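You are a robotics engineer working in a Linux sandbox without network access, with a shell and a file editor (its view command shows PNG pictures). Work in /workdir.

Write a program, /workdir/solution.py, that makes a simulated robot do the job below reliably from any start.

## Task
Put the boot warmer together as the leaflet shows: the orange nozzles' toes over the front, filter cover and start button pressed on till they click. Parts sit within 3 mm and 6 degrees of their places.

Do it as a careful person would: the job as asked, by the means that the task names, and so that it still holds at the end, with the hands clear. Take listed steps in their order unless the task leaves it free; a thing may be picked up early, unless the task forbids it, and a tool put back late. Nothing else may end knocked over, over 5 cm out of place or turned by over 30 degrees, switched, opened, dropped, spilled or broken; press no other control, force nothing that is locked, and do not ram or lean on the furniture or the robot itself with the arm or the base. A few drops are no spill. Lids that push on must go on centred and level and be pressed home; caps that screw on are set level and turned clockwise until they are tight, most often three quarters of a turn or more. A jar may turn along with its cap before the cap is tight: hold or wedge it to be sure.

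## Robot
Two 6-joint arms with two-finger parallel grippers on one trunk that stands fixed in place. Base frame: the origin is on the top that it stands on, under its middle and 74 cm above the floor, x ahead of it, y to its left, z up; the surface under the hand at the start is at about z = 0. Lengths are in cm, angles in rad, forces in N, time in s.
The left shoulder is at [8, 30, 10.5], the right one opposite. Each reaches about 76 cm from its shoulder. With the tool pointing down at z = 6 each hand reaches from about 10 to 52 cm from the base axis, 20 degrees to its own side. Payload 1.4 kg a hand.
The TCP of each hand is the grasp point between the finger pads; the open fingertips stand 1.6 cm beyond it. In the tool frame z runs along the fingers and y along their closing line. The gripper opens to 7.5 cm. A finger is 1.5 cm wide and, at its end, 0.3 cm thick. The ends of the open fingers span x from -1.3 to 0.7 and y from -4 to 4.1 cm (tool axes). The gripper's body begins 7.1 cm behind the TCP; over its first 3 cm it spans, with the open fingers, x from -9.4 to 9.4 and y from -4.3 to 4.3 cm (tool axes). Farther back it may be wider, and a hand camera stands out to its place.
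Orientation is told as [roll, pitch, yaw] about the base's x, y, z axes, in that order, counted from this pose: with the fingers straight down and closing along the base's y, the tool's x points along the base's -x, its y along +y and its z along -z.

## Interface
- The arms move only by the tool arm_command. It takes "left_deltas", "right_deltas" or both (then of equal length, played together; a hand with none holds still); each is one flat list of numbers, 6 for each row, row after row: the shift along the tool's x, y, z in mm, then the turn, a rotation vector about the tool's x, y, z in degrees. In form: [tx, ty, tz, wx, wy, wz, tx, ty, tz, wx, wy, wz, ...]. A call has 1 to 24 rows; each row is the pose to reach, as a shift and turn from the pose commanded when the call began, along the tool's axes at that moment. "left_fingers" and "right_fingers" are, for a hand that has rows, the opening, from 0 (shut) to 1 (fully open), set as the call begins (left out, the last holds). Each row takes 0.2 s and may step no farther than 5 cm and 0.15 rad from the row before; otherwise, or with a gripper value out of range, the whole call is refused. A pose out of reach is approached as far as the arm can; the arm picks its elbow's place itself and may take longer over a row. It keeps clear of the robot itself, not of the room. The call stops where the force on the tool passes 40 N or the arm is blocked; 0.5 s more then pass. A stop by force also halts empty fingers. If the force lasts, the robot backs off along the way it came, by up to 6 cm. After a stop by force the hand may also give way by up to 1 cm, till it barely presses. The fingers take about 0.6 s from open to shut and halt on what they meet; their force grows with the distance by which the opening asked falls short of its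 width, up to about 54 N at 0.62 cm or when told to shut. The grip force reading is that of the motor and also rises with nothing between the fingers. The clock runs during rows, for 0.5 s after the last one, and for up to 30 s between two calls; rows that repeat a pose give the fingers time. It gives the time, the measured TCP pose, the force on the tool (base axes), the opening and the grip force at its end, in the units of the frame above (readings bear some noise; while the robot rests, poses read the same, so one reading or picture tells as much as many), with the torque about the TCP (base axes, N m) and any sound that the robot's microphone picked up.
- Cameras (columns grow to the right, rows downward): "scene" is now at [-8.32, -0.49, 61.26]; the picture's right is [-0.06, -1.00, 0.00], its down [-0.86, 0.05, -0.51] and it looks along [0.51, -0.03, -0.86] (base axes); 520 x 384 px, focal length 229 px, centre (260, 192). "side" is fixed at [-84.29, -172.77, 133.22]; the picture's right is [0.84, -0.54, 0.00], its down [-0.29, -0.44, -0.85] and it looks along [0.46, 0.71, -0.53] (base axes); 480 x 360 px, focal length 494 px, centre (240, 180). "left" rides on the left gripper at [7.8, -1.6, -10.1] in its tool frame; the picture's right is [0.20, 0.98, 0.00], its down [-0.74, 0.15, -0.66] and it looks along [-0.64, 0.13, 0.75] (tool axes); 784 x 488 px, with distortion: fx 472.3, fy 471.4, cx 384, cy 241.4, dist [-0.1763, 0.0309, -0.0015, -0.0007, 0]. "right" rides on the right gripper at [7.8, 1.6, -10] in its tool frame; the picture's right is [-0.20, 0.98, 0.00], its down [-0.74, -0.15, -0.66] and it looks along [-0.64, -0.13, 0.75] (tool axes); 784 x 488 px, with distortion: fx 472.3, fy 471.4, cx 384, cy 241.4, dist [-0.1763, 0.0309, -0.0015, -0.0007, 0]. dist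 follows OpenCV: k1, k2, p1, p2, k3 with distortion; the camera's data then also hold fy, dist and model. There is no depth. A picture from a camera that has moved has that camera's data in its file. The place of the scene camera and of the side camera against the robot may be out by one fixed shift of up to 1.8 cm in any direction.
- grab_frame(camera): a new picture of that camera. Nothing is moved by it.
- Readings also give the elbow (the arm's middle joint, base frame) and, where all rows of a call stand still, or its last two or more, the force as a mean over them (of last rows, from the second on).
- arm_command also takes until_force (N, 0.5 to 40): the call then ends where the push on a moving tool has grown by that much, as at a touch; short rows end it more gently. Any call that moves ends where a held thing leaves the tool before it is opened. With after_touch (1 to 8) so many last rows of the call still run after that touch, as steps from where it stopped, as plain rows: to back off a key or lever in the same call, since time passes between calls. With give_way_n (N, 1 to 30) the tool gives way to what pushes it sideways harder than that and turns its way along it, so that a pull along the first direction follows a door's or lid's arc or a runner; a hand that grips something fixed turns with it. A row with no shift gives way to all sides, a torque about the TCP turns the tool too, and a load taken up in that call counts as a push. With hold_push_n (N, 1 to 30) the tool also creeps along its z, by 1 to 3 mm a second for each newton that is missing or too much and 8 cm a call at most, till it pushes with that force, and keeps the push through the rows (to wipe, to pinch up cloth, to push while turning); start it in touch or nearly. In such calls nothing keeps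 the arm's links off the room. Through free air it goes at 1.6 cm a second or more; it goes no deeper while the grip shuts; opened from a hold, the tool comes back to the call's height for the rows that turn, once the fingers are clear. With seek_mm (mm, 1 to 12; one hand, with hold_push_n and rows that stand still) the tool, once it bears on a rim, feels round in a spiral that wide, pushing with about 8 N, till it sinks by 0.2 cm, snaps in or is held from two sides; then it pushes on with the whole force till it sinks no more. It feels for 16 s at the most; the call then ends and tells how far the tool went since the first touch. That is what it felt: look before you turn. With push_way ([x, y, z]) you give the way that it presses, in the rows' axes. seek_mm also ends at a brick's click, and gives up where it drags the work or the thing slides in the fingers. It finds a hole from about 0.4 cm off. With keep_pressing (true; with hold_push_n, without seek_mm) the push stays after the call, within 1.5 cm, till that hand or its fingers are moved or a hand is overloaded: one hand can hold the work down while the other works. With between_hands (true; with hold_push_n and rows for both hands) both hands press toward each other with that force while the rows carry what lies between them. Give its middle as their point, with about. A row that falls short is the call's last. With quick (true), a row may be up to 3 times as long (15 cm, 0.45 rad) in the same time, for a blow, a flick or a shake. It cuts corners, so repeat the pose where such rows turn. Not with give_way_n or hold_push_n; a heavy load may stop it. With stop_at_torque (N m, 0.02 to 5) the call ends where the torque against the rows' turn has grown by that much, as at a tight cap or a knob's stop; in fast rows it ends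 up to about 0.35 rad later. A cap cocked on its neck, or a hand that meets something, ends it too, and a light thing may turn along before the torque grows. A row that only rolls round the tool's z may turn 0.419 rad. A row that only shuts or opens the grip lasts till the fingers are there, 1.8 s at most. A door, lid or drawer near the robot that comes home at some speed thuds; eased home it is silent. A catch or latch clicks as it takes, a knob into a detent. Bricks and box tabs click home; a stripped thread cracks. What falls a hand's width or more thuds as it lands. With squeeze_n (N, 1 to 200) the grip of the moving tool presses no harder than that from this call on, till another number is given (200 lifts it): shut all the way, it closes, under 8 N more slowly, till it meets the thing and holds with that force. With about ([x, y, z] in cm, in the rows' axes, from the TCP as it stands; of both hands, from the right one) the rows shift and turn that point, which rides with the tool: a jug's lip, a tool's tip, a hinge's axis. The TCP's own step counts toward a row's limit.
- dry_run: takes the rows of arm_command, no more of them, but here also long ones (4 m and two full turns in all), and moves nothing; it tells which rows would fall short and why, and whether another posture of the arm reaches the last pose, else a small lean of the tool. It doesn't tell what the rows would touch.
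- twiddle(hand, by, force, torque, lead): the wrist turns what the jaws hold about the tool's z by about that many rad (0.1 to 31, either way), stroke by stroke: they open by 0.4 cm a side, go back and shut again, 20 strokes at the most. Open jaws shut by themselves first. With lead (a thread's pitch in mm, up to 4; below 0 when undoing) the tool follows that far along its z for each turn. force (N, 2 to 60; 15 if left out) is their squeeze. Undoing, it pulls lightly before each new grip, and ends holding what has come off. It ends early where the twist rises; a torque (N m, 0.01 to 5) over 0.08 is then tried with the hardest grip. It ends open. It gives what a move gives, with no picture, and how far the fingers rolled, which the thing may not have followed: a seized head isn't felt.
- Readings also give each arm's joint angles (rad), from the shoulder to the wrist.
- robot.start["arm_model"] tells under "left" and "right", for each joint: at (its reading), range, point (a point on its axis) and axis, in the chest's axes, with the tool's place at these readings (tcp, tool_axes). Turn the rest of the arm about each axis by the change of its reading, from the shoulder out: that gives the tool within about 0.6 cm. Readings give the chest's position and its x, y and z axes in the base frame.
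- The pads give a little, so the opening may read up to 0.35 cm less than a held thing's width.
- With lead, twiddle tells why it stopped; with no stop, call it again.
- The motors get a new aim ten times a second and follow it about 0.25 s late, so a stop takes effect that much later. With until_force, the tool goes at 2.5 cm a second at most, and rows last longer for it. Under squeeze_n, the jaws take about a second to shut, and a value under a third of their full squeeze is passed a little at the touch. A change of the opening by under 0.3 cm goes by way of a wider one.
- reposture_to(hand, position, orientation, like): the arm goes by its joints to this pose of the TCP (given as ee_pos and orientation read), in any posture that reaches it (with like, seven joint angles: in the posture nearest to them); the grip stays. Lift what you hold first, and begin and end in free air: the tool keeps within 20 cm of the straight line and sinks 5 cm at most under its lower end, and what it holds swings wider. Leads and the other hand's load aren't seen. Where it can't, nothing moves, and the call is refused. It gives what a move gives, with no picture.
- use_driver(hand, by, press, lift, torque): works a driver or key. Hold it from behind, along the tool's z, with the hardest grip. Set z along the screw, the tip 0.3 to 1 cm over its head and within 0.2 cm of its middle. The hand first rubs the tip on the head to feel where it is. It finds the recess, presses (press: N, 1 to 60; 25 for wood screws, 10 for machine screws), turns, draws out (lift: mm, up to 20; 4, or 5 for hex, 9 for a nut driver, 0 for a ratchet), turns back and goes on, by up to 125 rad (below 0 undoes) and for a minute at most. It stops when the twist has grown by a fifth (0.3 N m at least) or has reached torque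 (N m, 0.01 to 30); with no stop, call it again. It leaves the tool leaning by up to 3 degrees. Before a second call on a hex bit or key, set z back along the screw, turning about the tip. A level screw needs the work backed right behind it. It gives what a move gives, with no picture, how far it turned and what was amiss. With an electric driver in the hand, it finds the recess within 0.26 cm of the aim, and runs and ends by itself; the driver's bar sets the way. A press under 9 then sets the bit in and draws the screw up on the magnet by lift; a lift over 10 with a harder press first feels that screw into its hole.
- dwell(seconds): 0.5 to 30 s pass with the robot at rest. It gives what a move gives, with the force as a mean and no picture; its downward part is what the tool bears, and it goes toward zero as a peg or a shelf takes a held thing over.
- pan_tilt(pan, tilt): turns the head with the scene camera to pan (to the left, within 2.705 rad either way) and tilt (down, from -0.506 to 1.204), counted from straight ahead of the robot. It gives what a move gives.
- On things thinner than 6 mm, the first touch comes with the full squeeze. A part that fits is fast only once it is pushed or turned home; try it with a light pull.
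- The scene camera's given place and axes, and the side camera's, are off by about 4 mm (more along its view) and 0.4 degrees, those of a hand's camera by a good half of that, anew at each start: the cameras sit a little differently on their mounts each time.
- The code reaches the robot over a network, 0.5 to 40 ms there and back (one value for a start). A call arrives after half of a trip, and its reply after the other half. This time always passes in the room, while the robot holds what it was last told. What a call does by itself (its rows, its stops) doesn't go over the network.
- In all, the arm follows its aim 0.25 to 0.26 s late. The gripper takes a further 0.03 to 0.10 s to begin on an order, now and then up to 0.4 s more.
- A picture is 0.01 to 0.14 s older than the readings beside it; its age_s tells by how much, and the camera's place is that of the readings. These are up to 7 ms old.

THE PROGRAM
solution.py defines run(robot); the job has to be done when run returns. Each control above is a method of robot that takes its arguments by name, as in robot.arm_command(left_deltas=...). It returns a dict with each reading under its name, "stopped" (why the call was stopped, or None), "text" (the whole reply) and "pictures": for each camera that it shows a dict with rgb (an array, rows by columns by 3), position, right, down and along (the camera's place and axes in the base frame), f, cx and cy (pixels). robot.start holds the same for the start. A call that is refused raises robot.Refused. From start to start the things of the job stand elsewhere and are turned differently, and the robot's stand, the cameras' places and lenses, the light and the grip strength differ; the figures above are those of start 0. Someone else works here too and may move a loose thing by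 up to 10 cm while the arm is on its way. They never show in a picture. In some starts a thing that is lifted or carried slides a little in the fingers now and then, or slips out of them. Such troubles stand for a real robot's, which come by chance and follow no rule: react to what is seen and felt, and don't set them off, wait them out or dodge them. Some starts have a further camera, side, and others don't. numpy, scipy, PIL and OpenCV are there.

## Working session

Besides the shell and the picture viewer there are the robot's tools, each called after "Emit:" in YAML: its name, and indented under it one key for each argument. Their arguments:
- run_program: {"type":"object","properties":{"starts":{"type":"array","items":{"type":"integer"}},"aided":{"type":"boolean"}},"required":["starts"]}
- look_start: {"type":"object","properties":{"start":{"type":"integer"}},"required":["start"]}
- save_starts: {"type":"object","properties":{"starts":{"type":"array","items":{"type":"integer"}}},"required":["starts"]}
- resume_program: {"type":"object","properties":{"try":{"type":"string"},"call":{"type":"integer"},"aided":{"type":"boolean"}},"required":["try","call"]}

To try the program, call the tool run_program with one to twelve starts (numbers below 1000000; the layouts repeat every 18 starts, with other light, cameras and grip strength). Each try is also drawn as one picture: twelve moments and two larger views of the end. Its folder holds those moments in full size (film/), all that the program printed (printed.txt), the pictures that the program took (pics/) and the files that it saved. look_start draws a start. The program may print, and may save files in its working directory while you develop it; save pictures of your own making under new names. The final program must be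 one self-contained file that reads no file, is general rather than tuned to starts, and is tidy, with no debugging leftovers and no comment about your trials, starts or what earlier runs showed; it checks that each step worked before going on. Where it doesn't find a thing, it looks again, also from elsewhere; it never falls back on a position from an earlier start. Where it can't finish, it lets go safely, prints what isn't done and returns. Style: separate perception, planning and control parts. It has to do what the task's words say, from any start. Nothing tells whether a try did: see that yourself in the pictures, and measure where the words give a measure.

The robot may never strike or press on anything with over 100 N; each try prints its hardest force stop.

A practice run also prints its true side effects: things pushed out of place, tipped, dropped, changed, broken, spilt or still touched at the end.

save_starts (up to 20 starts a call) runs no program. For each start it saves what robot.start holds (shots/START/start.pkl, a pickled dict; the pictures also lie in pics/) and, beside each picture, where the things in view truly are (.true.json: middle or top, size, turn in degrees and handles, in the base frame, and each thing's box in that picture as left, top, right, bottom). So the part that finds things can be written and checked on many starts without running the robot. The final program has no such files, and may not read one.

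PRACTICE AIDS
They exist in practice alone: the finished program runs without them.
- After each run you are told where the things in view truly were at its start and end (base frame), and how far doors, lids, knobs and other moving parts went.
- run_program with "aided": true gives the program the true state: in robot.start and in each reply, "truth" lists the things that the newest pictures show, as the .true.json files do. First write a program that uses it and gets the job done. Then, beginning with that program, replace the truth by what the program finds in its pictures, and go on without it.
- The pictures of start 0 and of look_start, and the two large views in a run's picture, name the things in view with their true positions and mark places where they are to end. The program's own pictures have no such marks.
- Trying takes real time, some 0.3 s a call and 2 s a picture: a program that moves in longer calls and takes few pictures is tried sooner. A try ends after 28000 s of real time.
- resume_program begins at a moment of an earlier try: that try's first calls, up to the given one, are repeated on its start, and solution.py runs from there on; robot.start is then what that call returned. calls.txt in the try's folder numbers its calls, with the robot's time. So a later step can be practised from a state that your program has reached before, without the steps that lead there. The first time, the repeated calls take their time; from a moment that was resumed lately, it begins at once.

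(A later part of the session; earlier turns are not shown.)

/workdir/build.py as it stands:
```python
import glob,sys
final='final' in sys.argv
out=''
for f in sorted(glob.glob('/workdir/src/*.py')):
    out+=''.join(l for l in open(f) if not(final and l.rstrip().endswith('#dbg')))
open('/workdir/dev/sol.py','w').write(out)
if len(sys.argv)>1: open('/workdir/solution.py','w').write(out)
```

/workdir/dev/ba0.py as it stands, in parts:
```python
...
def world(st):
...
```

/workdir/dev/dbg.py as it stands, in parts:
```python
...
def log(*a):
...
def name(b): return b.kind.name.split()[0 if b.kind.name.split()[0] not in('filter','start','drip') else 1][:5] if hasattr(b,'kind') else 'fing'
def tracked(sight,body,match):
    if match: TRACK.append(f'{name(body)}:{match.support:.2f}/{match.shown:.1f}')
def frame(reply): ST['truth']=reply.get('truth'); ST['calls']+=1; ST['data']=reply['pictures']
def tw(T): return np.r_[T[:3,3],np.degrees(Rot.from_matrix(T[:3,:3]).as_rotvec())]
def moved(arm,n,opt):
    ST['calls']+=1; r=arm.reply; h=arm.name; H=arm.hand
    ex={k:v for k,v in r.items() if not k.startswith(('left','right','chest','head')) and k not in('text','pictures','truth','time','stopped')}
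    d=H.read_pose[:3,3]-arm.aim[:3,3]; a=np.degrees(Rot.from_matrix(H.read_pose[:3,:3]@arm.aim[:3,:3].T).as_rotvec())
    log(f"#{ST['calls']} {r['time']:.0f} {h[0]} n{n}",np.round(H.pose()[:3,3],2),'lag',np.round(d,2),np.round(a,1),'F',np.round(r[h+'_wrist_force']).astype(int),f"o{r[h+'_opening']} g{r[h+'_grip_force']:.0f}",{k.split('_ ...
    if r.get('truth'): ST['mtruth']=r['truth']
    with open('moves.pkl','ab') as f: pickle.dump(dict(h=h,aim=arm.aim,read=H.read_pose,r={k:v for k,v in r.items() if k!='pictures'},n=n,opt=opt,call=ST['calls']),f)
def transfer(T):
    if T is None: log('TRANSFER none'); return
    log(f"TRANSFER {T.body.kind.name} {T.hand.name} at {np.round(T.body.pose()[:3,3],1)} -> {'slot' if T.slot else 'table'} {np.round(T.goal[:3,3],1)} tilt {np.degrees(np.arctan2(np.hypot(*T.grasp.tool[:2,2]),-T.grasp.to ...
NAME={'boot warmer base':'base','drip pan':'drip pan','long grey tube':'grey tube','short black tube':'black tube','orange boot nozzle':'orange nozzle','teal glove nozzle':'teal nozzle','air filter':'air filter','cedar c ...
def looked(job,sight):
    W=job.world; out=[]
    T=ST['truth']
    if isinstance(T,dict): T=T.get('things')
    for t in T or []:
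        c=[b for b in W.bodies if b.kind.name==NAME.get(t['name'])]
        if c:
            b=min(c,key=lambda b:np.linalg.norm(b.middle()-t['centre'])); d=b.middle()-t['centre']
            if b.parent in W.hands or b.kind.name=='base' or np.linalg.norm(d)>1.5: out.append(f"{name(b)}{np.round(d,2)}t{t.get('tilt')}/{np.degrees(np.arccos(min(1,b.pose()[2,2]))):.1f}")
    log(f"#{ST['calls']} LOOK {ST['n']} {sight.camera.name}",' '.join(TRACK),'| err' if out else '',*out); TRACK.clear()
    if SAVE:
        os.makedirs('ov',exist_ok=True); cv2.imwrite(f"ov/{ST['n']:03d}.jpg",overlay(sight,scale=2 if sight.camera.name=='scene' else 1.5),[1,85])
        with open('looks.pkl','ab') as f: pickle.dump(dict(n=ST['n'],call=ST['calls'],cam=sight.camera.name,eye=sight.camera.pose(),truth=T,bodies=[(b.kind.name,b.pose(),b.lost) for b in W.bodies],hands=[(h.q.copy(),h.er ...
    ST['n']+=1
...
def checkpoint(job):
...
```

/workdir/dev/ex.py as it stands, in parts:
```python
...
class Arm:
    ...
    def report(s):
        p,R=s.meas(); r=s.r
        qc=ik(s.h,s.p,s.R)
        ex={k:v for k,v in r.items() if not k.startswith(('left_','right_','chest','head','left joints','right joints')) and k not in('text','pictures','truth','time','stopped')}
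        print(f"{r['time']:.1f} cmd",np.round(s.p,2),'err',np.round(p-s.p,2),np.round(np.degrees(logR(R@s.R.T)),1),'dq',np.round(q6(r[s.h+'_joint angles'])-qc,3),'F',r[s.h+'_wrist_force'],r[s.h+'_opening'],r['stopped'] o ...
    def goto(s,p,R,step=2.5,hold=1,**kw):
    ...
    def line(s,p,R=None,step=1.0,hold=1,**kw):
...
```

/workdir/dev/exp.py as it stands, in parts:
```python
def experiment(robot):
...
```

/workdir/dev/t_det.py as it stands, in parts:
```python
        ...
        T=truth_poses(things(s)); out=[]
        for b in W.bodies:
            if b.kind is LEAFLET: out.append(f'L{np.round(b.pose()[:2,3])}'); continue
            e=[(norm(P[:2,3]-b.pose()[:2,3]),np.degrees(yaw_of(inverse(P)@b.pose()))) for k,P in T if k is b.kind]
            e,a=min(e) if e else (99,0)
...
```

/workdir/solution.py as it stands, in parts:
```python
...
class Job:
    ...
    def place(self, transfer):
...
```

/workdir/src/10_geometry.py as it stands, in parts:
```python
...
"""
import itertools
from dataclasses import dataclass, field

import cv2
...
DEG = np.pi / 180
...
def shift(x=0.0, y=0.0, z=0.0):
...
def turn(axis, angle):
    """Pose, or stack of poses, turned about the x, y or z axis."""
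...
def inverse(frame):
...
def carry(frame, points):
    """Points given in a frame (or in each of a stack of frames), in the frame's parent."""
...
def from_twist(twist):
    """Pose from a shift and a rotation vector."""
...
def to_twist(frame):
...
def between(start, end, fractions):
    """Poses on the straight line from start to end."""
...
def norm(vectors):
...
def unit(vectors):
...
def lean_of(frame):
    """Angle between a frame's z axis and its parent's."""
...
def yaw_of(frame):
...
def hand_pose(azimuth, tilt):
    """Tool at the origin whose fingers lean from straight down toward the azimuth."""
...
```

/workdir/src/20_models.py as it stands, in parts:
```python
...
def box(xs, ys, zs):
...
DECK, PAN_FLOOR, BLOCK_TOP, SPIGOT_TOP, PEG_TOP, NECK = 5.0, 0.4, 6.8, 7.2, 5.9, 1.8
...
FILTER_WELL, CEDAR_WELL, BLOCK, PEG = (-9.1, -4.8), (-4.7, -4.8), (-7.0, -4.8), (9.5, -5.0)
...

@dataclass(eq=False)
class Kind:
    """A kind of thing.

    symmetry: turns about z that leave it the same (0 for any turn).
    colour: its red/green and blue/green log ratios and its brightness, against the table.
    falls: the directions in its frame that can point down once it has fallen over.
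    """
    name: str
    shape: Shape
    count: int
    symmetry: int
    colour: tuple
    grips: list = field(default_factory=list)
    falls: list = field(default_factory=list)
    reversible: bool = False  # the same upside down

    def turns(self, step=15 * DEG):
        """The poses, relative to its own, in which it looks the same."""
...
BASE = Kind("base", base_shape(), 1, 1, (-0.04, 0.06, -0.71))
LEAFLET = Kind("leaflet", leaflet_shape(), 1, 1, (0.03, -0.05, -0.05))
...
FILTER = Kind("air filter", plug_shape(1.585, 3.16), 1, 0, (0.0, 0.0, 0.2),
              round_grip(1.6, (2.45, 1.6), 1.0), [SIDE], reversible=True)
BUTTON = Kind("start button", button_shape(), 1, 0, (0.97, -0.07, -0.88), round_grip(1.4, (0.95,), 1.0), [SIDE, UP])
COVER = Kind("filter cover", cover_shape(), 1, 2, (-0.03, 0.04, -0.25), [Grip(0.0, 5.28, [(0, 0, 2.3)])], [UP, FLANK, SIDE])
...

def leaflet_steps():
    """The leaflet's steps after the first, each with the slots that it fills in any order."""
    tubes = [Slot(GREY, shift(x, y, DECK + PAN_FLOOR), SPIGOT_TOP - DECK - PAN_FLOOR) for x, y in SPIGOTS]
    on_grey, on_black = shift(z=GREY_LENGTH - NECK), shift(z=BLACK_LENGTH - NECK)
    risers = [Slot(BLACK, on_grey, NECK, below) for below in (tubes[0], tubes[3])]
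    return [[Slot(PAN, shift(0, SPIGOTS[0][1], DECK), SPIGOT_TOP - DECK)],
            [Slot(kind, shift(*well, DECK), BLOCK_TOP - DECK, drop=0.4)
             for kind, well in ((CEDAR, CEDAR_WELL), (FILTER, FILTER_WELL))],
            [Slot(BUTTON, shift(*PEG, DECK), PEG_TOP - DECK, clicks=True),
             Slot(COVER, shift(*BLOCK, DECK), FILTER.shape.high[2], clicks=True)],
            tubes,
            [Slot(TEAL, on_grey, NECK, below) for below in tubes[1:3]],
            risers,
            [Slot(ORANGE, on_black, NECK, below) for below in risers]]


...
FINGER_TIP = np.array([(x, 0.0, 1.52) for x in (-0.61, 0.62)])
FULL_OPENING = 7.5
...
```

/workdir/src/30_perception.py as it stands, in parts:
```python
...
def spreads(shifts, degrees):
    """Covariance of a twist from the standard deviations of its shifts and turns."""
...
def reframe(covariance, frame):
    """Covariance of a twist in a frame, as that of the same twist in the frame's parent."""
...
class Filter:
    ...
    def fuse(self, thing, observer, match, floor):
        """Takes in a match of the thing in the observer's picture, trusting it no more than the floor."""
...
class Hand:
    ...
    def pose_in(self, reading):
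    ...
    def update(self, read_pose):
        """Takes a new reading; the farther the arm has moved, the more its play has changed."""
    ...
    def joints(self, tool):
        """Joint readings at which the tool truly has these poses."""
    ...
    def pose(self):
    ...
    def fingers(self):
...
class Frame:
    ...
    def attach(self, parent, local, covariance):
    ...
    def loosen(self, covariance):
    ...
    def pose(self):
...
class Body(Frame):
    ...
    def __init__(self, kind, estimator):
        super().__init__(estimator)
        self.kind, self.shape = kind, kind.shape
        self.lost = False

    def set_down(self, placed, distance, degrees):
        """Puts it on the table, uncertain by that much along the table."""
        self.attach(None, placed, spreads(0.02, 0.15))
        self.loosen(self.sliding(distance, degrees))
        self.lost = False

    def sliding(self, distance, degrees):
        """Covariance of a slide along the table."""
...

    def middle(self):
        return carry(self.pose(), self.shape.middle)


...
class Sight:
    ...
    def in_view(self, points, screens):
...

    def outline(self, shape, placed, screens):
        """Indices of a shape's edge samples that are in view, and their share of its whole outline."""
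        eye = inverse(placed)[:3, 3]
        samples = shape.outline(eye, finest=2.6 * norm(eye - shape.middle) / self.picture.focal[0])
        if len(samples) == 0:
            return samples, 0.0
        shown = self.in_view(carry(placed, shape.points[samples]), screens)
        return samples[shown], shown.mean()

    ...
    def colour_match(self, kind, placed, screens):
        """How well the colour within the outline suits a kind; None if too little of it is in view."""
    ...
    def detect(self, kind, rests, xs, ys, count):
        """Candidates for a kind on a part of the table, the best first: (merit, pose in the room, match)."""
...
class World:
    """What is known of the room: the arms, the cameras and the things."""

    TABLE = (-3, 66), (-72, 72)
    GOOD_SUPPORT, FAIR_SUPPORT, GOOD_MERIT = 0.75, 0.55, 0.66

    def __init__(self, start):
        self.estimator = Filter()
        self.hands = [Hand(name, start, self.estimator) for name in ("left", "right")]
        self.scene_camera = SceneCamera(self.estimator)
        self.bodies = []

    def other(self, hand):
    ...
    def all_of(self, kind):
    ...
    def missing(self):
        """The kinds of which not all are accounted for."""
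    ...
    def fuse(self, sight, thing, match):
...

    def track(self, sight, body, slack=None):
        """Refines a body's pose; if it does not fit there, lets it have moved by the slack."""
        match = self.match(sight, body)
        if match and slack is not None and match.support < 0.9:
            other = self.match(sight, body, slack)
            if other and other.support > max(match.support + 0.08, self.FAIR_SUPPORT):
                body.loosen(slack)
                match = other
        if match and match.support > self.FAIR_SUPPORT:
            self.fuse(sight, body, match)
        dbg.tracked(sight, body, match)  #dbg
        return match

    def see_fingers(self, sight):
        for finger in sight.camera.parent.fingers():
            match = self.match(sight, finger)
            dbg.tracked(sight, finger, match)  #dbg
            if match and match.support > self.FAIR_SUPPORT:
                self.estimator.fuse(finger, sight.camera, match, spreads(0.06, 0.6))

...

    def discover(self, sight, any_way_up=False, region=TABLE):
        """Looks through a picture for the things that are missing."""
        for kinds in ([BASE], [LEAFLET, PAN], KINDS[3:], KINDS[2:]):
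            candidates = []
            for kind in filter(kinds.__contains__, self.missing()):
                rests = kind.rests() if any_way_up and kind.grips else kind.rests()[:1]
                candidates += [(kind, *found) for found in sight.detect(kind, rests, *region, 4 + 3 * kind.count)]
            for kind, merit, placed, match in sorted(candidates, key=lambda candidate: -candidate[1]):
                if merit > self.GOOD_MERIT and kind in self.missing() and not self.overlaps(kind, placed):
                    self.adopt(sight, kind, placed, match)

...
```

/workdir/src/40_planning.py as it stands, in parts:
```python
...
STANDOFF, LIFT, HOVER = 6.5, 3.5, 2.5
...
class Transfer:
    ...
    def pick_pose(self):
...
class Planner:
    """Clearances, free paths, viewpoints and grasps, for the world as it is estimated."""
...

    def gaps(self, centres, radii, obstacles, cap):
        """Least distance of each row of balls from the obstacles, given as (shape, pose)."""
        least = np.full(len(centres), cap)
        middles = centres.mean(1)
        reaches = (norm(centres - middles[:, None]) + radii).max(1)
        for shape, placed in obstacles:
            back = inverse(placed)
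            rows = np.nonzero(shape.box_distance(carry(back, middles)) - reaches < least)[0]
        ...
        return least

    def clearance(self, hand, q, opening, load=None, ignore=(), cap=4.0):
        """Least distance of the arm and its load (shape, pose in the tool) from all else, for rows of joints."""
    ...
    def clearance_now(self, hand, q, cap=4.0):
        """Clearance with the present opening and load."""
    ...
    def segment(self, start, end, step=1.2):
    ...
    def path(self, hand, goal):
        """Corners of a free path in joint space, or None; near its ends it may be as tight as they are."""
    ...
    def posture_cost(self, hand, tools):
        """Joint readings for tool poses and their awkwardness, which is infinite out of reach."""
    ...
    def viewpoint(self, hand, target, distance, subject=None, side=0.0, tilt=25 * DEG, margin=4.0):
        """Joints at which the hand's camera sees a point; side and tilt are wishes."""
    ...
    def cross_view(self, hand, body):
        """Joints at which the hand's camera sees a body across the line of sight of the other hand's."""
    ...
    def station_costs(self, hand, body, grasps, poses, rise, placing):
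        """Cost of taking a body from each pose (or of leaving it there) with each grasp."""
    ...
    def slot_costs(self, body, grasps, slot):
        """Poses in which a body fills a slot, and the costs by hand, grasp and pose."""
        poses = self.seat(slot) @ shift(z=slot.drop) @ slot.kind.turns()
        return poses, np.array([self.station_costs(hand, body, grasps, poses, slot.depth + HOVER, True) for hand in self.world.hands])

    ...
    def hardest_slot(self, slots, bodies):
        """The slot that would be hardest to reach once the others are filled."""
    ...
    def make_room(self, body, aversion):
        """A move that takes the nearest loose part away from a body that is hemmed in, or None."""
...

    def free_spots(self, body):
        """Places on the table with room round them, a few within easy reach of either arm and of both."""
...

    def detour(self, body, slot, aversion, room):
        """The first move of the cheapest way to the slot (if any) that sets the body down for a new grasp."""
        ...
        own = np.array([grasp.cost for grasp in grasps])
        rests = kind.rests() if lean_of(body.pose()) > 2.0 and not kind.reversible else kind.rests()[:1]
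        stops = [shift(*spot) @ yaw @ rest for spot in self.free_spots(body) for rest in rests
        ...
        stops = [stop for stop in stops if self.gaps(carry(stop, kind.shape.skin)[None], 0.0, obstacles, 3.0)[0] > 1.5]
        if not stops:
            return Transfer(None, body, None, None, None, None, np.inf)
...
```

```bash
cd /workdir; rm dev/exp.py; python3 - <<'E'
p='src/20_models.py'; s=open(p).read()
old=s[s.index('@dataclass(eq=False)\nclass Slot'):s.index('def leaflet_steps')]
s=s.replace(old,'''@dataclass(eq=False)
class Slot:
    """Place of a part: its seat in the frame of what carries it (another slot's part, else the base)."""
    kind: Kind
    seat: np.ndarray
    depth: float         # how far the part sinks once it has met its counterpart
    below: "Slot" = None
    drop: float = 0.0    # how far above its seat it is let go
    hurdle: float = 0.0  # how far something that it has to clear stands above its counterpart
    clicks: bool = False
    part: "Body" = None

    @property
    def done(self):
        return self.part is not None and (self.part.latched or not self.clicks)


''')
s=s.replace('''            [Slot(BUTTON, shift(*PEG, DECK), PEG_TOP - DECK, clicks=True),
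             Slot(COVER, shift(*BLOCK, DECK), FILTER.shape.high[2], clicks=True)],''','''            [Slot(BUTTON, shift(*PEG, DECK), PEG_TOP - DECK, drop=0.2, clicks=True),
             Slot(COVER, shift(*BLOCK, DECK), BLOCK_TOP - DECK, drop=0.3, hurdle=1.4, clicks=True)],''')
open(p,'w').write(s)

p='src/30_perception.py'; s=open(p).read()
s=s.replace('''        self.lost = False

    def set_down''','''        self.lost = self.latched = False

    def set_down''')
s=s.replace('''        self.loosen(self.sliding(distance, degrees))
        self.lost = False
''','''        self.loosen(self.sliding(distance, degrees))
        self.lost = self.latched = False
''')
s=s.replace('''    def middle(self):
        return carry(self.pose(), self.shape.middle)
''','''    def slack(self):
        """Covariance of how it may move unseen: in the fingers, on the base or along the table."""
        if isinstance(self.parent, Hand):
            return reframe(spreads((0.5, 0.05, 0.5), (0.5, 6, 0.5)), inverse(self.local))
        if self.parent is not None or lean_of(self.pose()) > 0.1:
            return reframe(spreads(0.5, 5), shift(*self.shape.middle))
        return self.sliding(1.0, min(8, 50 / self.shape.radius))

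    def middle(self):
        return carry(self.pose(), self.shape.middle)
''')
s=s.replace('''    def outline(self, shape, placed, screens):''','''    def shows(self, points):
        """Which points of the room are in view."""
        return self.in_view(carry(inverse(self.camera.pose()), points), self.screens(None))

    def outline(self, shape, placed, screens):''')
old=s[s.index('    def track(self'):s.index('    def see_fingers')]
s=s.replace(old,'''    def refresh(self, sight, subject=None):
        """Refines all that a picture shows, the biggest first; tells whether it shows the subject."""
        eye = sight.camera.pose()[:3, 3]
        bodies = sorted((body for body in self.bodies if body.kind is not LEAFLET),
                        key=lambda body: -body.shape.radius / norm(body.middle() - eye))
        return subject in [body for body in bodies if self.track(sight, body, body is subject)]

    def track(self, sight, body, closely):
        """Refines a body's pose and tells whether it was seen; it may have moved a little, or be lost."""
        match, moved, screens = self.match(sight, body), None, sight.screens(body)
        if match is None:
            return False
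        clear_view = match.shown > (0.15 if closely else 0.4)
        for slack, enough in ((body.slack(), 0.9 if closely else 0.75), (9 * body.slack(), 0.7 if closely else 0.6)):
            other = self.match(sight, body, slack) if clear_view and match.support < enough else None
            if other and other.support > max(match.support + 0.08, 0.65) and other.shown > 0.6 * match.shown:
                colour = sight.colour_match(body.kind, other.pose, screens)
                if colour is None or colour > 0.08 or body.parent is not None:
                    match, moved = other, slack
        dbg.tracked(sight, body, match, moved)  #dbg
        if match.support < (self.GOOD_SUPPORT if body.lost else self.FAIR_SUPPORT):
            body.lost |= clear_view and (closely or match.support < self.POOR_SUPPORT)
            return False
        if body.lost and not clear_view:
            return False
        if moved is not None:
            body.loosen(moved)
        self.fuse(sight, body, match)
        body.lost = False
        return True

    def hear(self, hand, sound):
        """A snap latches the part that is nearest to the hand, and a pop undoes that."""
        parts = self.all_of(BUTTON) + self.all_of(COVER)
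        for word in re.findall("snap|click|pop", sound) if parts else []:
            min(parts, key=lambda part: norm(part.middle() - hand.pose()[:3, 3])).latched = word != "pop"

''')
s=s.replace("GOOD_SUPPORT, FAIR_SUPPORT, GOOD_MERIT = 0.75, 0.55, 0.66","GOOD_SUPPORT, FAIR_SUPPORT, POOR_SUPPORT, GOOD_MERIT = 0.72, 0.55, 0.42, 0.66")
s=s.replace('''    def discover(self, sight, any_way_up=False, region=TABLE):
        """Looks through a picture for the things that are missing."""''','''    def discover(self, sight):
        """Looks through a picture for the things that are missing; those once seen may have fallen over."""''')
s=s.replace('''                rests = kind.rests() if any_way_up and kind.grips else kind.rests()[:1]
                candidates += [(kind, *found) for found in sight.detect(kind, rests, *region, 4 + 3 * kind.count)]''','''                rests = kind.rests() if any(body.lost for body in self.all_of(kind)) else kind.rests()[:1]
                candidates += [(kind, *found) for found in sight.detect(kind, rests, *self.TABLE, 4 + 3 * kind.count)]''')
s+='''

class SearchMap:
    """Where on the table the missing things are likeliest to be."""

    def __init__(self, world, overview):
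        self.spots = box(np.arange(0, 64, 2.5), np.arange(-66, 67, 2.5), [1.5])
        self.chance = np.where(overview.shows(self.spots), 0.1, 1.0)
        for body in world.bodies:
            local = carry(inverse(body.pose()), self.spots)
            if body.lost:
                self.chance += 3 * np.exp(-0.5 * (norm((self.spots - body.middle())[:, :2]) / 9) ** 2)
            elif body.kind is LEAFLET:
                self.chance[(local[:, 0] > 0) & (np.abs(local[:, 1]) < body.shape.high[1])] = 0

    def best_spot(self):
        spot = self.spots[np.argmax(np.exp(-0.5 * (cdist(self.spots, self.spots) / 7) ** 2) @ self.chance)]
        self.chance[norm(self.spots - spot) < 9] *= 0.2
        return spot

    def rule_out(self, sight):
        self.chance[sight.shows(self.spots) & (norm(self.spots - sight.camera.pose()[:3, 3]) < 50)] *= 0.1
'''
open(p,'w').write(s)
p='src/10_geometry.py'; s=open(p).read()
s=s.replace("import itertools\nfrom dataclasses import dataclass, field","import itertools\nimport re\nfrom dataclasses import dataclass, field, replace")
open(p,'w').write(s)

p='src/40_planning.py'; s=open(p).read()
s=s.replace('''    def gaps(self''','''    def misfit(self, body, slot):
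        """How far a body is from sitting in a slot: aside, above its seat, and turned or leaning."""
        seats = self.seat(slot) @ (slot.kind.turns() if slot.kind.symmetry else np.eye(4)[None])
        errors = inverse(seats) @ body.pose()
        angle = norm(to_twist(errors)[:, 3:]).min() if slot.kind.symmetry else lean_of(errors[0])
        return norm(errors[0, :2, 3]), errors[0, 2, 3], angle

    def gaps(self''',1)
s=s.replace('''        poses = self.seat(slot) @ shift(z=slot.drop) @ slot.kind.turns()
        return poses, np.array([self.station_costs(hand, body, grasps, poses, slot.depth + HOVER, True) for hand in self.world.hands])''','''        poses, rise = self.seat(slot) @ shift(z=slot.drop) @ slot.kind.turns(), slot.depth + slot.hurdle + HOVER
        return poses, np.array([self.station_costs(hand, body, grasps, poses, rise, True) for hand in self.world.hands])''')
old=s[s.index('    def free_spots'):s.index('    def detour')]
s=s.replace(old,old+'''    def stops(self, body):
        """Poses in which a body can be set down; one that has fallen over may be laid down again."""
        kind = body.kind
        rests = kind.rests() if lean_of(body.pose()) > 1.0 and body.parent is None else kind.rests()[:1]
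        stops = [shift(*spot) @ yaw @ rest for spot in self.free_spots(body) for rest in rests
                 for yaw in turn("z", np.arange(0, 360, 360 if kind.symmetry == 0 and rest is rests[0] else 30) * DEG)]
        obstacles = [(other.shape, other.pose()) for other in self.world.bodies if other is not body]
        return [stop for stop in stops if self.gaps(carry(stop, kind.shape.skin)[None], 0.0, obstacles, 3.0)[0] > 1.5]

''')
old=s[s.index('        rests = kind.rests() if lean_of(body.pose()) > 2.0'):s.index('        if not stops:')]
s=s.replace(old,'        stops = self.stops(body)\n')
s+='''
    def onward(self, transfer, slots):
        """The best goal for a held part as it now sits in the fingers: one of the slots, else the table."""
        hand, body = transfer.hand, transfer.body
        grasp = replace(transfer.grasp, tool=inverse(body.local))
        options = [(slot, self.seat(slot) @ body.kind.turns()) for slot in slots if slot.kind is body.kind]
        for rest in body.kind.rests():
            options += [(None, shift(*spot) @ turn("z", np.arange(0, 360, 15) * DEG) @ rest) for spot in self.free_spots(body)]
        moves = []
        for slot, goals in options:
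            rise = slot.depth + slot.hurdle + HOVER if slot else LIFT
            costs = self.station_costs(hand, body, [grasp], shift(z=0.7) @ goals, rise, True)[0]
            cost = costs.min() + (0 if slot else 6 + 4 * lean_of(goals[0]))
            moves.append(replace(transfer, grasp=grasp, goal=goals[np.argmin(costs)], slot=slot, cost=cost))
        best = min(moves, key=lambda move: move.cost, default=None)
        return best if best and np.isfinite(best.cost) else None

    def press_pose(self, body, aversion):
        """The hand, and its pose in a part's frame, that presses the middle of its top with shut fingers."""
        azimuths, tilts, _ = box(np.arange(0, 360, 15) * DEG, np.arange(10, 61, 10) * DEG, [0]).T
        tools = shift(z=body.shape.high[2]) @ hand_pose(azimuths, tilts) @ shift(*-FINGER_TIP[1])
        options = []
        for hand in self.world.hands:
            q, cost = self.posture_cost(hand, np.array([shift(z=height) @ body.pose() @ tools for height in (0, LIFT)]))
            for index in np.nonzero(np.isfinite(cost.max(0)))[0]:
                gap = self.clearance(hand, q[:, index], 0.0, None, [body], 2.0).min()
                reach = norm(hand.kinematics.tool(q[0, index])[:2, 3] - hand.kinematics.origin[:2])
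                total = cost[:, index].max() + tilts[index] ** 2 + (2 - gap) ** 2 + reach / 50 + aversion(hand, body, None)
                options += [(total, hand, tools[index])] if gap > self.LEAST_GAP else []
        return min(options, key=lambda option: option[0])[1:] if options else None

    def way_out(self, hand):
        """A pose that the tool reaches on a straight line out of a tight spot, or None."""
        here, best, most = hand.pose(), None, -np.inf
        for up, back in ((4, 0), (0, 5), (3, 3), (2, 0)):
            end = shift(z=up) @ here @ shift(z=-back)
            q = hand.joints(between(here, end, np.linspace(0.15, 1, 6)))
            if hand.kinematics.slack(q).min() > 0 and (room := self.clearance_now(hand, q, 1.5).sum()) > most:
                best, most = end, room
        return best
'''
open(p,'w').write(s)
E
cat > src/50_control.py <<'E'


# ======================================================================================
# Control
# ======================================================================================

class Setback(Exception):
    """Something did not go as planned; the job looks again and goes on from what it finds."""


class Impasse(Exception):
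    """The job cannot go on."""


class Arm:
    """Moves one hand to true poses and keeps its estimate up to date."""

    ROWS_PER_CALL, LONGEST_ROW, WIDEST_ROW = 24, 3.5, 0.12
    STIFFNESS = np.array([80.0, 80.0, 80.0, 10.0, 10.0, 10.0])  # of the joints, in N m per rad
    PARKED = np.array([-0.45, -0.6, 1.8, 0.5, np.pi / 2, 0.0])
    SQUEEZE = 40

    def __init__(self, robot, hand, planner):
        self.robot, self.hand, self.planner, self.name = robot, hand, planner, hand.name
        self.aim = hand.read_pose

    def run(self, aims, opening=None):
        """Runs rows given as poses of the kind that the motors read."""
        options = {"squeeze_n": self.SQUEEZE} if opening == 0 else {}
        if opening is not None:
            options[self.name + "_fingers"] = float(np.clip(opening / FULL_OPENING, 0, 1))
        for first in range(0, len(aims), self.ROWS_PER_CALL):
            chunk = np.array(aims[first:first + self.ROWS_PER_CALL])
            rows = to_twist(inverse(self.aim) @ chunk) * np.repeat([10, 1 / DEG], 3)
            reply = self.robot.arm_command(**{self.name + "_deltas": rows.ravel().tolist()}, **options)
            narrowed = self.hand.opening - reply[self.name + "_opening"]
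            self.hand.update(self.hand.pose_in(reply))
            self.hand.opening = reply[self.name + "_opening"]
            self.planner.world.hear(self.hand, str(reply.get("heard")))
            self.aim = self.hand.read_pose if reply["stopped"] else chunk[-1]
            dbg.moved(self, reply, len(chunk), options)  #dbg
            if reply["stopped"]:
                raise Setback(f"the {self.name} arm was {reply['stopped']}")
            if self.hand.held and opening is None and narrowed > 0.8:
                raise Setback(f"the {self.hand.held.kind.name} has slipped in the fingers")

    def rows_to(self, aim, step):
        change = to_twist(inverse(self.aim) @ aim)
        count = int(max(norm(change[:3]) / step, norm(change[3:]) / (0.05 * step))) + 1
        return list(between(self.aim, aim, np.arange(1, count + 1) / count))

    def joints_for(self, goal):
        q = self.hand.joints(goal)
        if self.hand.kinematics.slack(q) < -0.02:
            raise Setback(f"the {self.name} arm cannot reach that far")
        return q

    def glide(self, goal, step=1.2):
        """Moves the tool straight to a true pose, allowing for how the arm trails its aim now."""
        rows = self.rows_to(self.hand.kinematics.tool(self.joints_for(goal)) @ inverse(self.hand.read_pose) @ self.aim, step)
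        self.run(rows + rows[-1:])

    def settle(self, goal, tolerance, point=np.zeros(3), tries=3):
        """Repeats a move until the joints' friction has left a point of the tool within the tolerance."""
        for _ in range(tries):
            now = self.hand.pose()
            distance = norm((carry(goal, point) - carry(now, point)) * [1, 1, 0.5])
            if distance < tolerance and norm(to_twist(inverse(now) @ goal)[3:]) < 0.8 * DEG + tolerance / 10:
                break
            self.glide(goal)

    def travel(self, goal, opening=None):
        """Follows a free path to joint angles, the slower the tighter it is."""
        corners = self.planner.path(self.hand, goal)
        if corners is None:
            raise Setback(f"the {self.name} arm finds no free path")
        q = np.vstack([self.planner.segment(*pair, step=0.25) for pair in zip(corners, corners[1:])])
        tools = self.hand.kinematics.tool(q)
        steps = np.repeat(np.clip(self.planner.clearance_now(self.hand, q[::6]), 0.8, self.LONGEST_ROW), 6)[1:len(q)]
        changes = to_twist(inverse(tools[:-1]) @ tools[1:])
        progress = np.cumsum(np.maximum(norm(changes[:, :3]), norm(changes[:, 3:]) * self.LONGEST_ROW / self.WIDEST_ROW) / steps)
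        marks = np.linspace(0, progress[-1], int(progress[-1]) + 2)[1:]
        rows = list(tools[1:][np.minimum(np.searchsorted(progress, marks), len(progress) - 1)])
        self.run(self.rows_to(rows[0], 2.4) + rows[1:] + rows[-1:], opening)

    def rise(self):
        """First move, before anything is known: up and back from the table."""
        start, origin = self.hand.read_pose, self.hand.kinematics.origin
        outward = unit((start[:3, 3] - origin) * [1, 1, 0])
        self.run(self.rows_to(shift(z=2.5) @ start, 1.5))
        high = shift(*origin[:2], 26) @ shift(*33 * outward) @ hand_pose(np.arctan2(*outward[1::-1]), 40 * DEG)
        self.run(self.rows_to(high, 2.0))

    def back_off(self):
        """Leaves a tight spot on a straight line."""
        if self.planner.clearance_now(self.hand, self.hand.q[None])[0] < 1.0:
            goal = self.planner.way_out(self.hand)
            if goal is not None:
                self.relax()
                self.glide(goal, 0.8)

    def park(self):
        if norm(self.hand.q - self.PARKED) > 0.15:
            self.back_off()
            self.travel(self.PARKED)

    def grip(self, opening):
        self.run([self.aim] * 3, opening)

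    def relax(self):
        """Takes the aim back to where the tool is, if it pushes on something."""
        if norm(self.aim[:3, 3] - self.hand.read_pose[:3, 3]) > 1.0:
            self.run(self.rows_to(self.hand.read_pose, 1.0))

    def push(self, force, point):
        """Sets the soft joints to press a point of the tool straight down with that force."""
        kinematics = self.hand.kinematics
        heights = carry(kinematics.tool(self.hand.q + 1e-4 * np.eye(7, 6)), point[None])[:, 0, 2]
        levers = (heights[:6] - heights[6]) / 1e-4 / 100
        rows = self.rows_to(kinematics.tool(self.hand.q - force * levers / self.STIFFNESS), 0.6)
        self.run(rows + rows[-1:])
E
cat > src/60_job.py <<'E'


class Job:
    """Puts the parts together, one move a round; each round begins with a check of the whole scene."""

    MOST_ROUNDS, MOST_VIEWS, MOST_TRIES = 70, 16, 6

    def __init__(self, robot):
        self.robot = robot
        self.world = World(robot.start)
        self.planner = Planner(self.world)
        self.arms = {hand: Arm(robot, hand, self.planner) for hand in self.world.hands}
        self.steps = leaflet_steps()
        self.slots = [slot for step in self.steps for slot in step]
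        self.transfer = None   # the move of the part that a hand holds
        self.attempts = []     # hand, body and grasp (None for a press) of what was tried and has not worked
        self.calibrated, self.sought = False, None
        dbg.start(self)  #dbg

    @property
    def base(self):
        return self.world.all_of(BASE)[0]

    def aversion(self, hand, body, grasp):
        """Extra cost of what resembles a failed attempt."""
        failed = [tried for by, what, tried in self.attempts if by is hand and what is body and (tried is None) == (grasp is None)]
        return sum(0.7 + (grasp is not None and np.allclose(tried.tool, grasp.tool, atol=0.25)) for tried in failed)

    # Looking

    def look(self, camera, subject=None):
        """Takes a picture and refines what it shows; also tells whether that includes the subject."""
        reply = self.robot.grab_frame(camera=camera.name)
        dbg.frame(reply)  #dbg
        sight = self.world.sight(camera, reply["pictures"][camera.name])
        seen = self.world.refresh(sight, subject)
        dbg.looked(self, sight)  #dbg
        return sight, seen

    def visit(self, target, distance, subject=None):
        """Looks at a point with the nearer free hand that can; returns its sight, or None."""
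        hands = [hand for hand in self.world.hands if not hand.held]
        for hand in sorted(hands, key=lambda hand: norm(target - hand.kinematics.origin)):
            if not self.world.other(hand).held:
                self.arms[self.world.other(hand)].park()
            q = self.planner.viewpoint(hand, target, distance, subject, margin=6.0)
            if q is not None:
                self.arms[hand].travel(q, FULL_OPENING)
                return self.look(hand.camera, subject)[0]
        return None

    def search(self, overview):
        """Looks from elsewhere for what is missing: where it last was, then wherever it may be hidden."""
        chances = SearchMap(self.world, overview)
        doubted = [body for body in self.world.bodies if body.lost and body.parent not in self.world.hands]
        for _ in range(self.MOST_VIEWS):
            if not self.world.missing():
                break
            doubted = [body for body in doubted if body.lost]
            subject = doubted.pop() if doubted else None
            sight = self.visit(subject.middle() if subject else chances.best_spot(), 34, subject)
            if sight is not None:
                self.world.discover(sight)
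                chances.rule_out(sight)
                dbg.found(self)  #dbg

    def calibrate(self, arm):
        """Learns an arm's errors from a few views of the base."""
        for distance, side, tilt in ((34, 0, 30), (26, 45, 20), (26, -45, 40)):
            q = self.planner.viewpoint(arm.hand, self.base.middle(), distance, self.base, side * DEG, tilt * DEG, 5.0)
            if q is not None:
                arm.travel(q)
                self.world.see_fingers(self.look(arm.hand.camera)[0])
        arm.park()

    def sits(self, body, slot, above=0.0):
        aside, height, angle = self.planner.misfit(body, slot)
        dbg.log(f"  misfit {body.kind.name} {aside:.2f} {height:.2f} {angle / DEG:.1f}") if above or aside > 0.2 or abs(height) > 0.3 or angle > 2 * DEG else None  #dbg
        return aside < 0.45 and height < 0.5 + above and angle < 4 * DEG

    def check_slots(self):
        """Empties the slots whose parts, also on a closer look, do not sit in them."""
        for slot in self.slots:
            if slot.part and slot.part.parent is self.base and not self.sits(slot.part, slot):
                slot.part.loosen(slot.part.slack())
                self.visit(slot.part.middle(), 22, slot.part)
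            if slot.part and not (slot.part.parent is self.base and self.sits(slot.part, slot)
                                  and (slot.below is None or slot.below.part)):
                print(f"The {slot.kind.name} is not in its place.")
                slot.part = None

    def check_grip(self):
        """Finds out whether the part that was being carried is still in the fingers."""
        arm, body = self.arms[self.transfer.hand], self.transfer.body
        arm.grip(0)
        if arm.hand.opening < 1.0:
            print(f"The {body.kind.name} has fallen.")
            body.set_down(shift(*body.middle()[:2]) @ body.kind.rests()[0], 3.0, 30)
            body.lost = True
            arm.hand.held = self.transfer = None

    def review(self):
        """Gets the empty hands out of the way and brings all that is known up to date."""
        if self.transfer:
            self.check_grip()
        for arm in self.arms.values():
            arm.back_off() if arm.hand.held else arm.park()
        sight, _ = self.look(self.world.scene_camera)
        self.world.discover(sight)
        dbg.found(self)  #dbg
        if self.world.missing() and self.world.missing() != self.sought:
            self.search(sight)
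        self.sought = self.world.missing()
        if BASE in self.sought:
            self.sought = None
            raise Setback("the base is not to be seen")
        if not self.calibrated:
            for arm in self.arms.values():
                self.calibrate(arm)
            self.calibrated = True
            self.review()
        self.check_slots()
        for arm in self.arms.values():
            if not arm.hand.held:
                arm.park()

    # Handling

    def pick(self, transfer):
        """Takes hold of a part and lifts it."""
        arm, hand, body, grasp = self.arms[transfer.hand], transfer.hand, transfer.body, transfer.grasp
        planned = transfer.pick_pose()
        arm.travel(arm.joints_for(planned @ shift(z=-STANDOFF)), grasp.wide)
        for back in (2.5, 0.0):
            body.loosen(0.05 * body.slack())
            if not self.look(hand.camera, body)[1] and body.lost:
                raise Setback(f"the {body.kind.name} is not where it was")
            if norm(to_twist(inverse(planned) @ transfer.pick_pose()) * np.repeat([1, 8], 3)) > 2.0:
                raise Setback(f"the {body.kind.name} has moved")
            arm.glide(transfer.pick_pose() @ shift(z=-back))
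        arm.settle(transfer.pick_pose(), 0.13)
        slip = to_twist(inverse(hand.pose()) @ transfer.pick_pose()) * [1, 0, 1, 0, 1, 0]
        arm.grip(0)
        if not -0.5 < hand.opening - grasp.width < 0.3:
            arm.grip(grasp.wide)
            body.loosen(body.slack())
            raise Setback(f"the fingers did not close on the {body.kind.name} as they should")
        local = from_twist(slip) @ inverse(grasp.tool)
        body.attach(hand, local, reframe(spreads((0.3, 0.1, 0.3), (1.5, 3, 1.5)), inverse(local)))
        hand.held, self.transfer = body, transfer
        arm.glide(shift(z=LIFT) @ hand.pose())

    def let_go(self, transfer):
        self.arms[transfer.hand].grip(transfer.grasp.loose)
        transfer.hand.held = self.transfer = None

    def withdraw(self, transfer):
        """Draws the open fingers back from a part and looks at it."""
        transfer.body.loosen(0.05 * transfer.body.slack())
        self.arms[transfer.hand].glide(transfer.hand.pose() @ shift(z=-STANDOFF))
        return self.look(transfer.hand.camera, transfer.body)[1]

    def set_down(self, transfer):
        """Puts the held part on the table."""
        arm, hand, body = self.arms[transfer.hand], transfer.hand, transfer.body
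        arm.travel(arm.joints_for(shift(z=LIFT) @ transfer.goal @ inverse(body.local)))
        self.look(hand.camera, body)
        for height in (1.0, 0.3, -0.15):
            arm.glide(shift(z=height) @ transfer.goal @ inverse(body.local), 0.6)
        self.let_go(transfer)
        body.set_down(transfer.goal, 0.4, 3)
        self.withdraw(transfer)

    def watch(self, transfer, cameras):
        """Measures how the held part stands to the base."""
        transfer.body.loosen(0.1 * transfer.body.slack())
        self.base.loosen(self.base.sliding(0.05, 0.2))
        for camera in cameras:
            self.look(camera, transfer.body if camera is transfer.hand.camera else None)
        if transfer.body.lost or self.base.lost:
            raise Setback(f"the {(transfer.body if transfer.body.lost else self.base).kind.name} is not where it should be")

    def second_camera(self, transfer):
        """Brings the free hand to where it sees the held part from the side; else the head's camera has to do."""
        hand = self.world.other(transfer.hand)
        q = self.planner.cross_view(hand, transfer.body)
        if q is None:
            return self.world.scene_camera
        self.arms[hand].travel(q, FULL_OPENING)
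        return hand.camera

    def insert(self, transfer):
        """Lines the held part up with its slot and lowers it; where it catches, lifts it and tries again."""
        arm, hand, body, slot = self.arms[transfer.hand], transfer.hand, transfer.body, transfer.slot
        facing = turn("z", yaw_of(inverse(self.planner.seat(slot)) @ transfer.goal))

        def tool_at(height):
            return shift(z=height) @ self.planner.seat(slot) @ facing @ inverse(body.local)

        def sinks_to(height):
            for _ in range(2):
                arm.glide(tool_at(height), 0.35)
                if self.planner.misfit(body, slot)[1] < height + 0.4:
                    return True
            return False

        hover, cameras = slot.depth + slot.hurdle + HOVER, [hand.camera]
        arm.travel(arm.joints_for(tool_at(hover)))
        for attempt in range(self.MOST_TRIES):
            if len(cameras) == 1 and (slot.clicks or attempt):
                cameras.append(self.second_camera(transfer))
            self.watch(transfer, cameras)
            self.check_room(transfer, tool_at(hover if attempt == 0 else slot.depth + 1), tool_at(slot.drop + 0.6))
            if attempt == 0:
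                arm.settle(tool_at(hover - 1), 0.5, tries=2)
            arm.glide(tool_at(slot.depth + 0.5))
            self.watch(transfer, cameras)
            arm.settle(tool_at(slot.depth + 0.4), 0.15, body.local[:3, 3])
            if sinks_to(slot.depth - 0.75):
                if slot.depth - 0.75 > slot.drop:
                    sinks_to(slot.drop - 0.1)
                self.watch(transfer, cameras)
                if self.sits(body, slot, slot.drop + 0.3):
                    return
            arm.relax()
            arm.settle(shift(z=slot.depth + 1 - self.planner.misfit(body, slot)[1]) @ hand.pose(), 0.25, tries=2)
        raise Setback(f"the {body.kind.name} does not go in")

    def check_room(self, transfer, start, end):
        """Makes sure that the hand is where it was meant to be and has a free way between two poses."""
        hand = transfer.hand
        q = np.array([self.arms[hand].joints_for(tool) for tool in between(start, end, np.linspace(0, 1, 4))])
        if norm(start[:3, 3] - hand.pose()[:3, 3]) > 3.0 or self.planner.clearance(hand, q, hand.opening).min() < -0.1:
            raise Setback(f"the {transfer.body.kind.name} or its place has shifted")

    def put_in(self, transfer):
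        """Puts the held part into its slot and checks that it stays there."""
        body, slot = transfer.body, transfer.slot
        self.insert(transfer)
        self.let_go(transfer)
        seat = self.planner.seat(slot)
        seat = seat @ turn("z", yaw_of(inverse(seat) @ body.pose()))
        body.attach(self.base, inverse(self.base.pose()) @ seat, spreads(0.08, 0.8))
        slot.part = body
        self.base.loosen(self.base.sliding(0.2, 0.7))
        self.withdraw(transfer)
        if body.lost or not self.sits(body, slot):
            raise Setback(f"the {body.kind.name} has not stayed in its place")

    def press(self, slot):
        """Presses a part home with the shut fingers, harder and harder until it clicks."""
        body = slot.part
        plan = self.planner.press_pose(body, self.aversion)
        if plan is None or sum(what is body and grasp is None for _, what, grasp in self.attempts) % 3 == 2:
            self.attempts.append((None, body, None))
            slot.part = None
            raise Setback(f"the {body.kind.name} has to be set on again")
        hand, tool = plan
        arm = self.arms[hand]
        self.attempts.append((hand, body, None))
        arm.travel(arm.joints_for(shift(z=LIFT) @ body.pose() @ tool), FULL_OPENING)
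        before = body.middle()
        if not self.look(hand.camera, body)[1] and body.lost or norm(body.middle() - before) > 1.5:
            raise Setback(f"the {body.kind.name} is not where it was")
        arm.grip(0)
        arm.glide(shift(z=0.8) @ body.pose() @ tool)
        arm.settle(shift(z=0.6) @ body.pose() @ tool, 0.2, FINGER_TIP[1])
        arm.glide(shift(z=-0.3) @ body.pose() @ tool, 0.35)
        for force in range(8, 33, 6):
            if not body.latched:
                arm.push(force, FINGER_TIP[1])
        arm.relax()
        arm.glide(shift(z=LIFT) @ hand.pose())
        self.base.loosen(self.base.sliding(0.2, 0.7))
        if not body.latched:
            raise Setback(f"the {body.kind.name} has not clicked")

    # Deciding

    def open_slots(self):
        """What is left of the first step that is not done."""
        return next(filter(None, ([slot for slot in step if not slot.done] for step in self.steps)), [])

    def choose(self, slots):
        """The next move toward filling the slots; what lies astray on the base is taken first."""
        seated = [slot.part for slot in self.slots]
        loose = [body for body in self.world.bodies if body.kind.grips and body not in seated and not body.lost]
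        strays = [body for body in loose if body.parent is self.base]
        if strays:
            loose = [max(strays, key=lambda body: body.middle()[2])]
        slots = [slot for slot in slots if any(body.kind is slot.kind for body in loose)]
        if slots:
            slot = self.planner.hardest_slot(slots, loose)
            loose = [body for body in loose if body.kind is slot.kind]
            transfer = self.planner.transfer(loose, slot, self.aversion)
        elif strays:
            transfer = self.planner.detour(loose[0], None, self.aversion, 1.4)
        else:
            raise Impasse("a part is not to be found")
        if transfer is None or not np.isfinite(transfer.cost):
            transfer = next(filter(None, (self.planner.make_room(body, self.aversion) for body in loose)), None)
        if transfer is None:
            raise Impasse(f"there is no way to take the {loose[0].kind.name} to its place")
        return transfer

    def advance(self, slots):
        """Makes one move toward finishing the slots."""
        unlatched = [slot for slot in slots if slot.part]
        if self.transfer:
            hand, body = self.transfer.hand, self.transfer.body
            hopeful = not body.lost and self.aversion(hand, body, self.transfer.grasp) < 2
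            transfer = self.planner.onward(self.transfer, [slot for slot in slots if hopeful and not slot.part])
            if transfer is None:
                raise Impasse(f"there is no place for the {body.kind.name}")
        elif unlatched:
            return self.press(unlatched[0])
        else:
            transfer = self.choose(slots)
        dbg.transfer(transfer)  #dbg
        self.attempts.append((transfer.hand, transfer.body, transfer.grasp))
        if not self.transfer:
            self.pick(transfer)
        self.transfer = transfer
        self.put_in(transfer) if transfer.slot else self.set_down(transfer)
        self.attempts.pop()

    def assemble(self):
        for arm in self.arms.values():
            arm.rise()
        self.go_on()

    def go_on(self):
        for _ in range(self.MOST_ROUNDS):
            dbg.checkpoint(self)  #dbg
            try:
                self.review()
                if not self.open_slots() and not self.transfer:
                    return
                self.advance(self.open_slots())
            except (Setback, self.robot.Refused) as setback:
                print(f"Setback: {setback}.")
                dbg.log("SETBACK", setback)  #dbg
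        raise Impasse("there were too many setbacks")

    def finish(self):
        """Sets down what is still held, takes the hands away and tells what is not done."""
        for _ in range(3):
            try:
                if self.transfer and (transfer := self.planner.onward(self.transfer, [])):
                    self.set_down(transfer)
                for arm in self.arms.values():
                    if not arm.hand.held:
                        arm.park()
                break
            except (Setback, self.robot.Refused) as setback:
                print(f"Setback: {setback}.")
        left = [slot.kind.name for slot in self.slots if not slot.done]
        print("Not done: " + ", ".join(left) + "." if left else "The boot warmer is put together.")


def run(robot):
    if dbg.experiment(robot, globals()): return  #dbg
    job = Job(robot)
    try:
        job.assemble()
    except (Impasse, Setback, robot.Refused) as reason:
        print(f"Cannot go on: {reason}.")
    finally:
        job.finish()
E
python3 - <<'E'
p='/workdir/dev/dbg.py'; s=open(p).read()
s=s.replace("""def tracked(sight,body,match):
    if match: TRACK.append(f'{name(body)}:{match.support:.2f}/{match.shown:.1f}')""","""def tracked(sight,body,match,moved=None):
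    if match: TRACK.append(f'{name(body)}:{match.support:.2f}/{match.shown:.1f}'+('*' if moved is not None else '')+('?' if getattr(body,'lost',0) else ''))
SEEN={}
def found(job):
    W=job.world; new=[b for b in W.bodies if not b.lost and SEEN.get(id(b),True)]
    for b in W.bodies: SEEN[id(b)]=b.lost
    if new or W.missing(): log('FOUND',*[f"{name(b)}{np.round(b.middle(),1)}t{np.degrees(np.arccos(np.clip(b.pose()[2,2],-1,1))):.0f}" for b in new],'MISSING',[k.name for k in W.missing()])""")
s=s.replace("def moved(arm,n,opt):\n    ST['calls']+=1; r=arm.reply;","def moved(arm,r,n,opt):\n    ST['calls']+=1;")
s=s.replace(""",ex or '',[l for l in r['text'].split('\\n') if not l.startswith(('left','right','chest','head','time'))] or '')""",""",ex or '')""")
s=s.replace("""    log(f"#{ST['calls']} LOOK""","""    for b in W.bodies:
        if b.lost: SEEN[id(b)]=True; out.append('LOST:'+name(b))
    log(f"#{ST['calls']} LOOK""")
s=s.replace("""{np.round(T.goal[:3,3],1)} tilt""","""{np.round(T.goal[:3,3],1)} lean {np.degrees(np.arccos(np.clip(T.goal[2,2],-1,1))):.0f} tilt""")
open(p,'w').write(s)
E
python3 build.py dev; python3 -c "
import sys; sys.path.insert(0,'dev'); import sol"; python3 -m pyflakes solution.py 2>&1 | head
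```

```text
python3.13: No module named pyflakes
```

```bash
cd /workdir; python3 - <<'E'
p='src/50_control.py'; s=open(p).read()
s=s.replace('''        corners = self.planner.path(self.hand, goal)
''','''        self.hand.opening = opening or self.hand.opening
        corners = self.planner.path(self.hand, goal)
''')
open(p,'w').write(s)
E
python3 build.py dev
```

```text
(no output)
```

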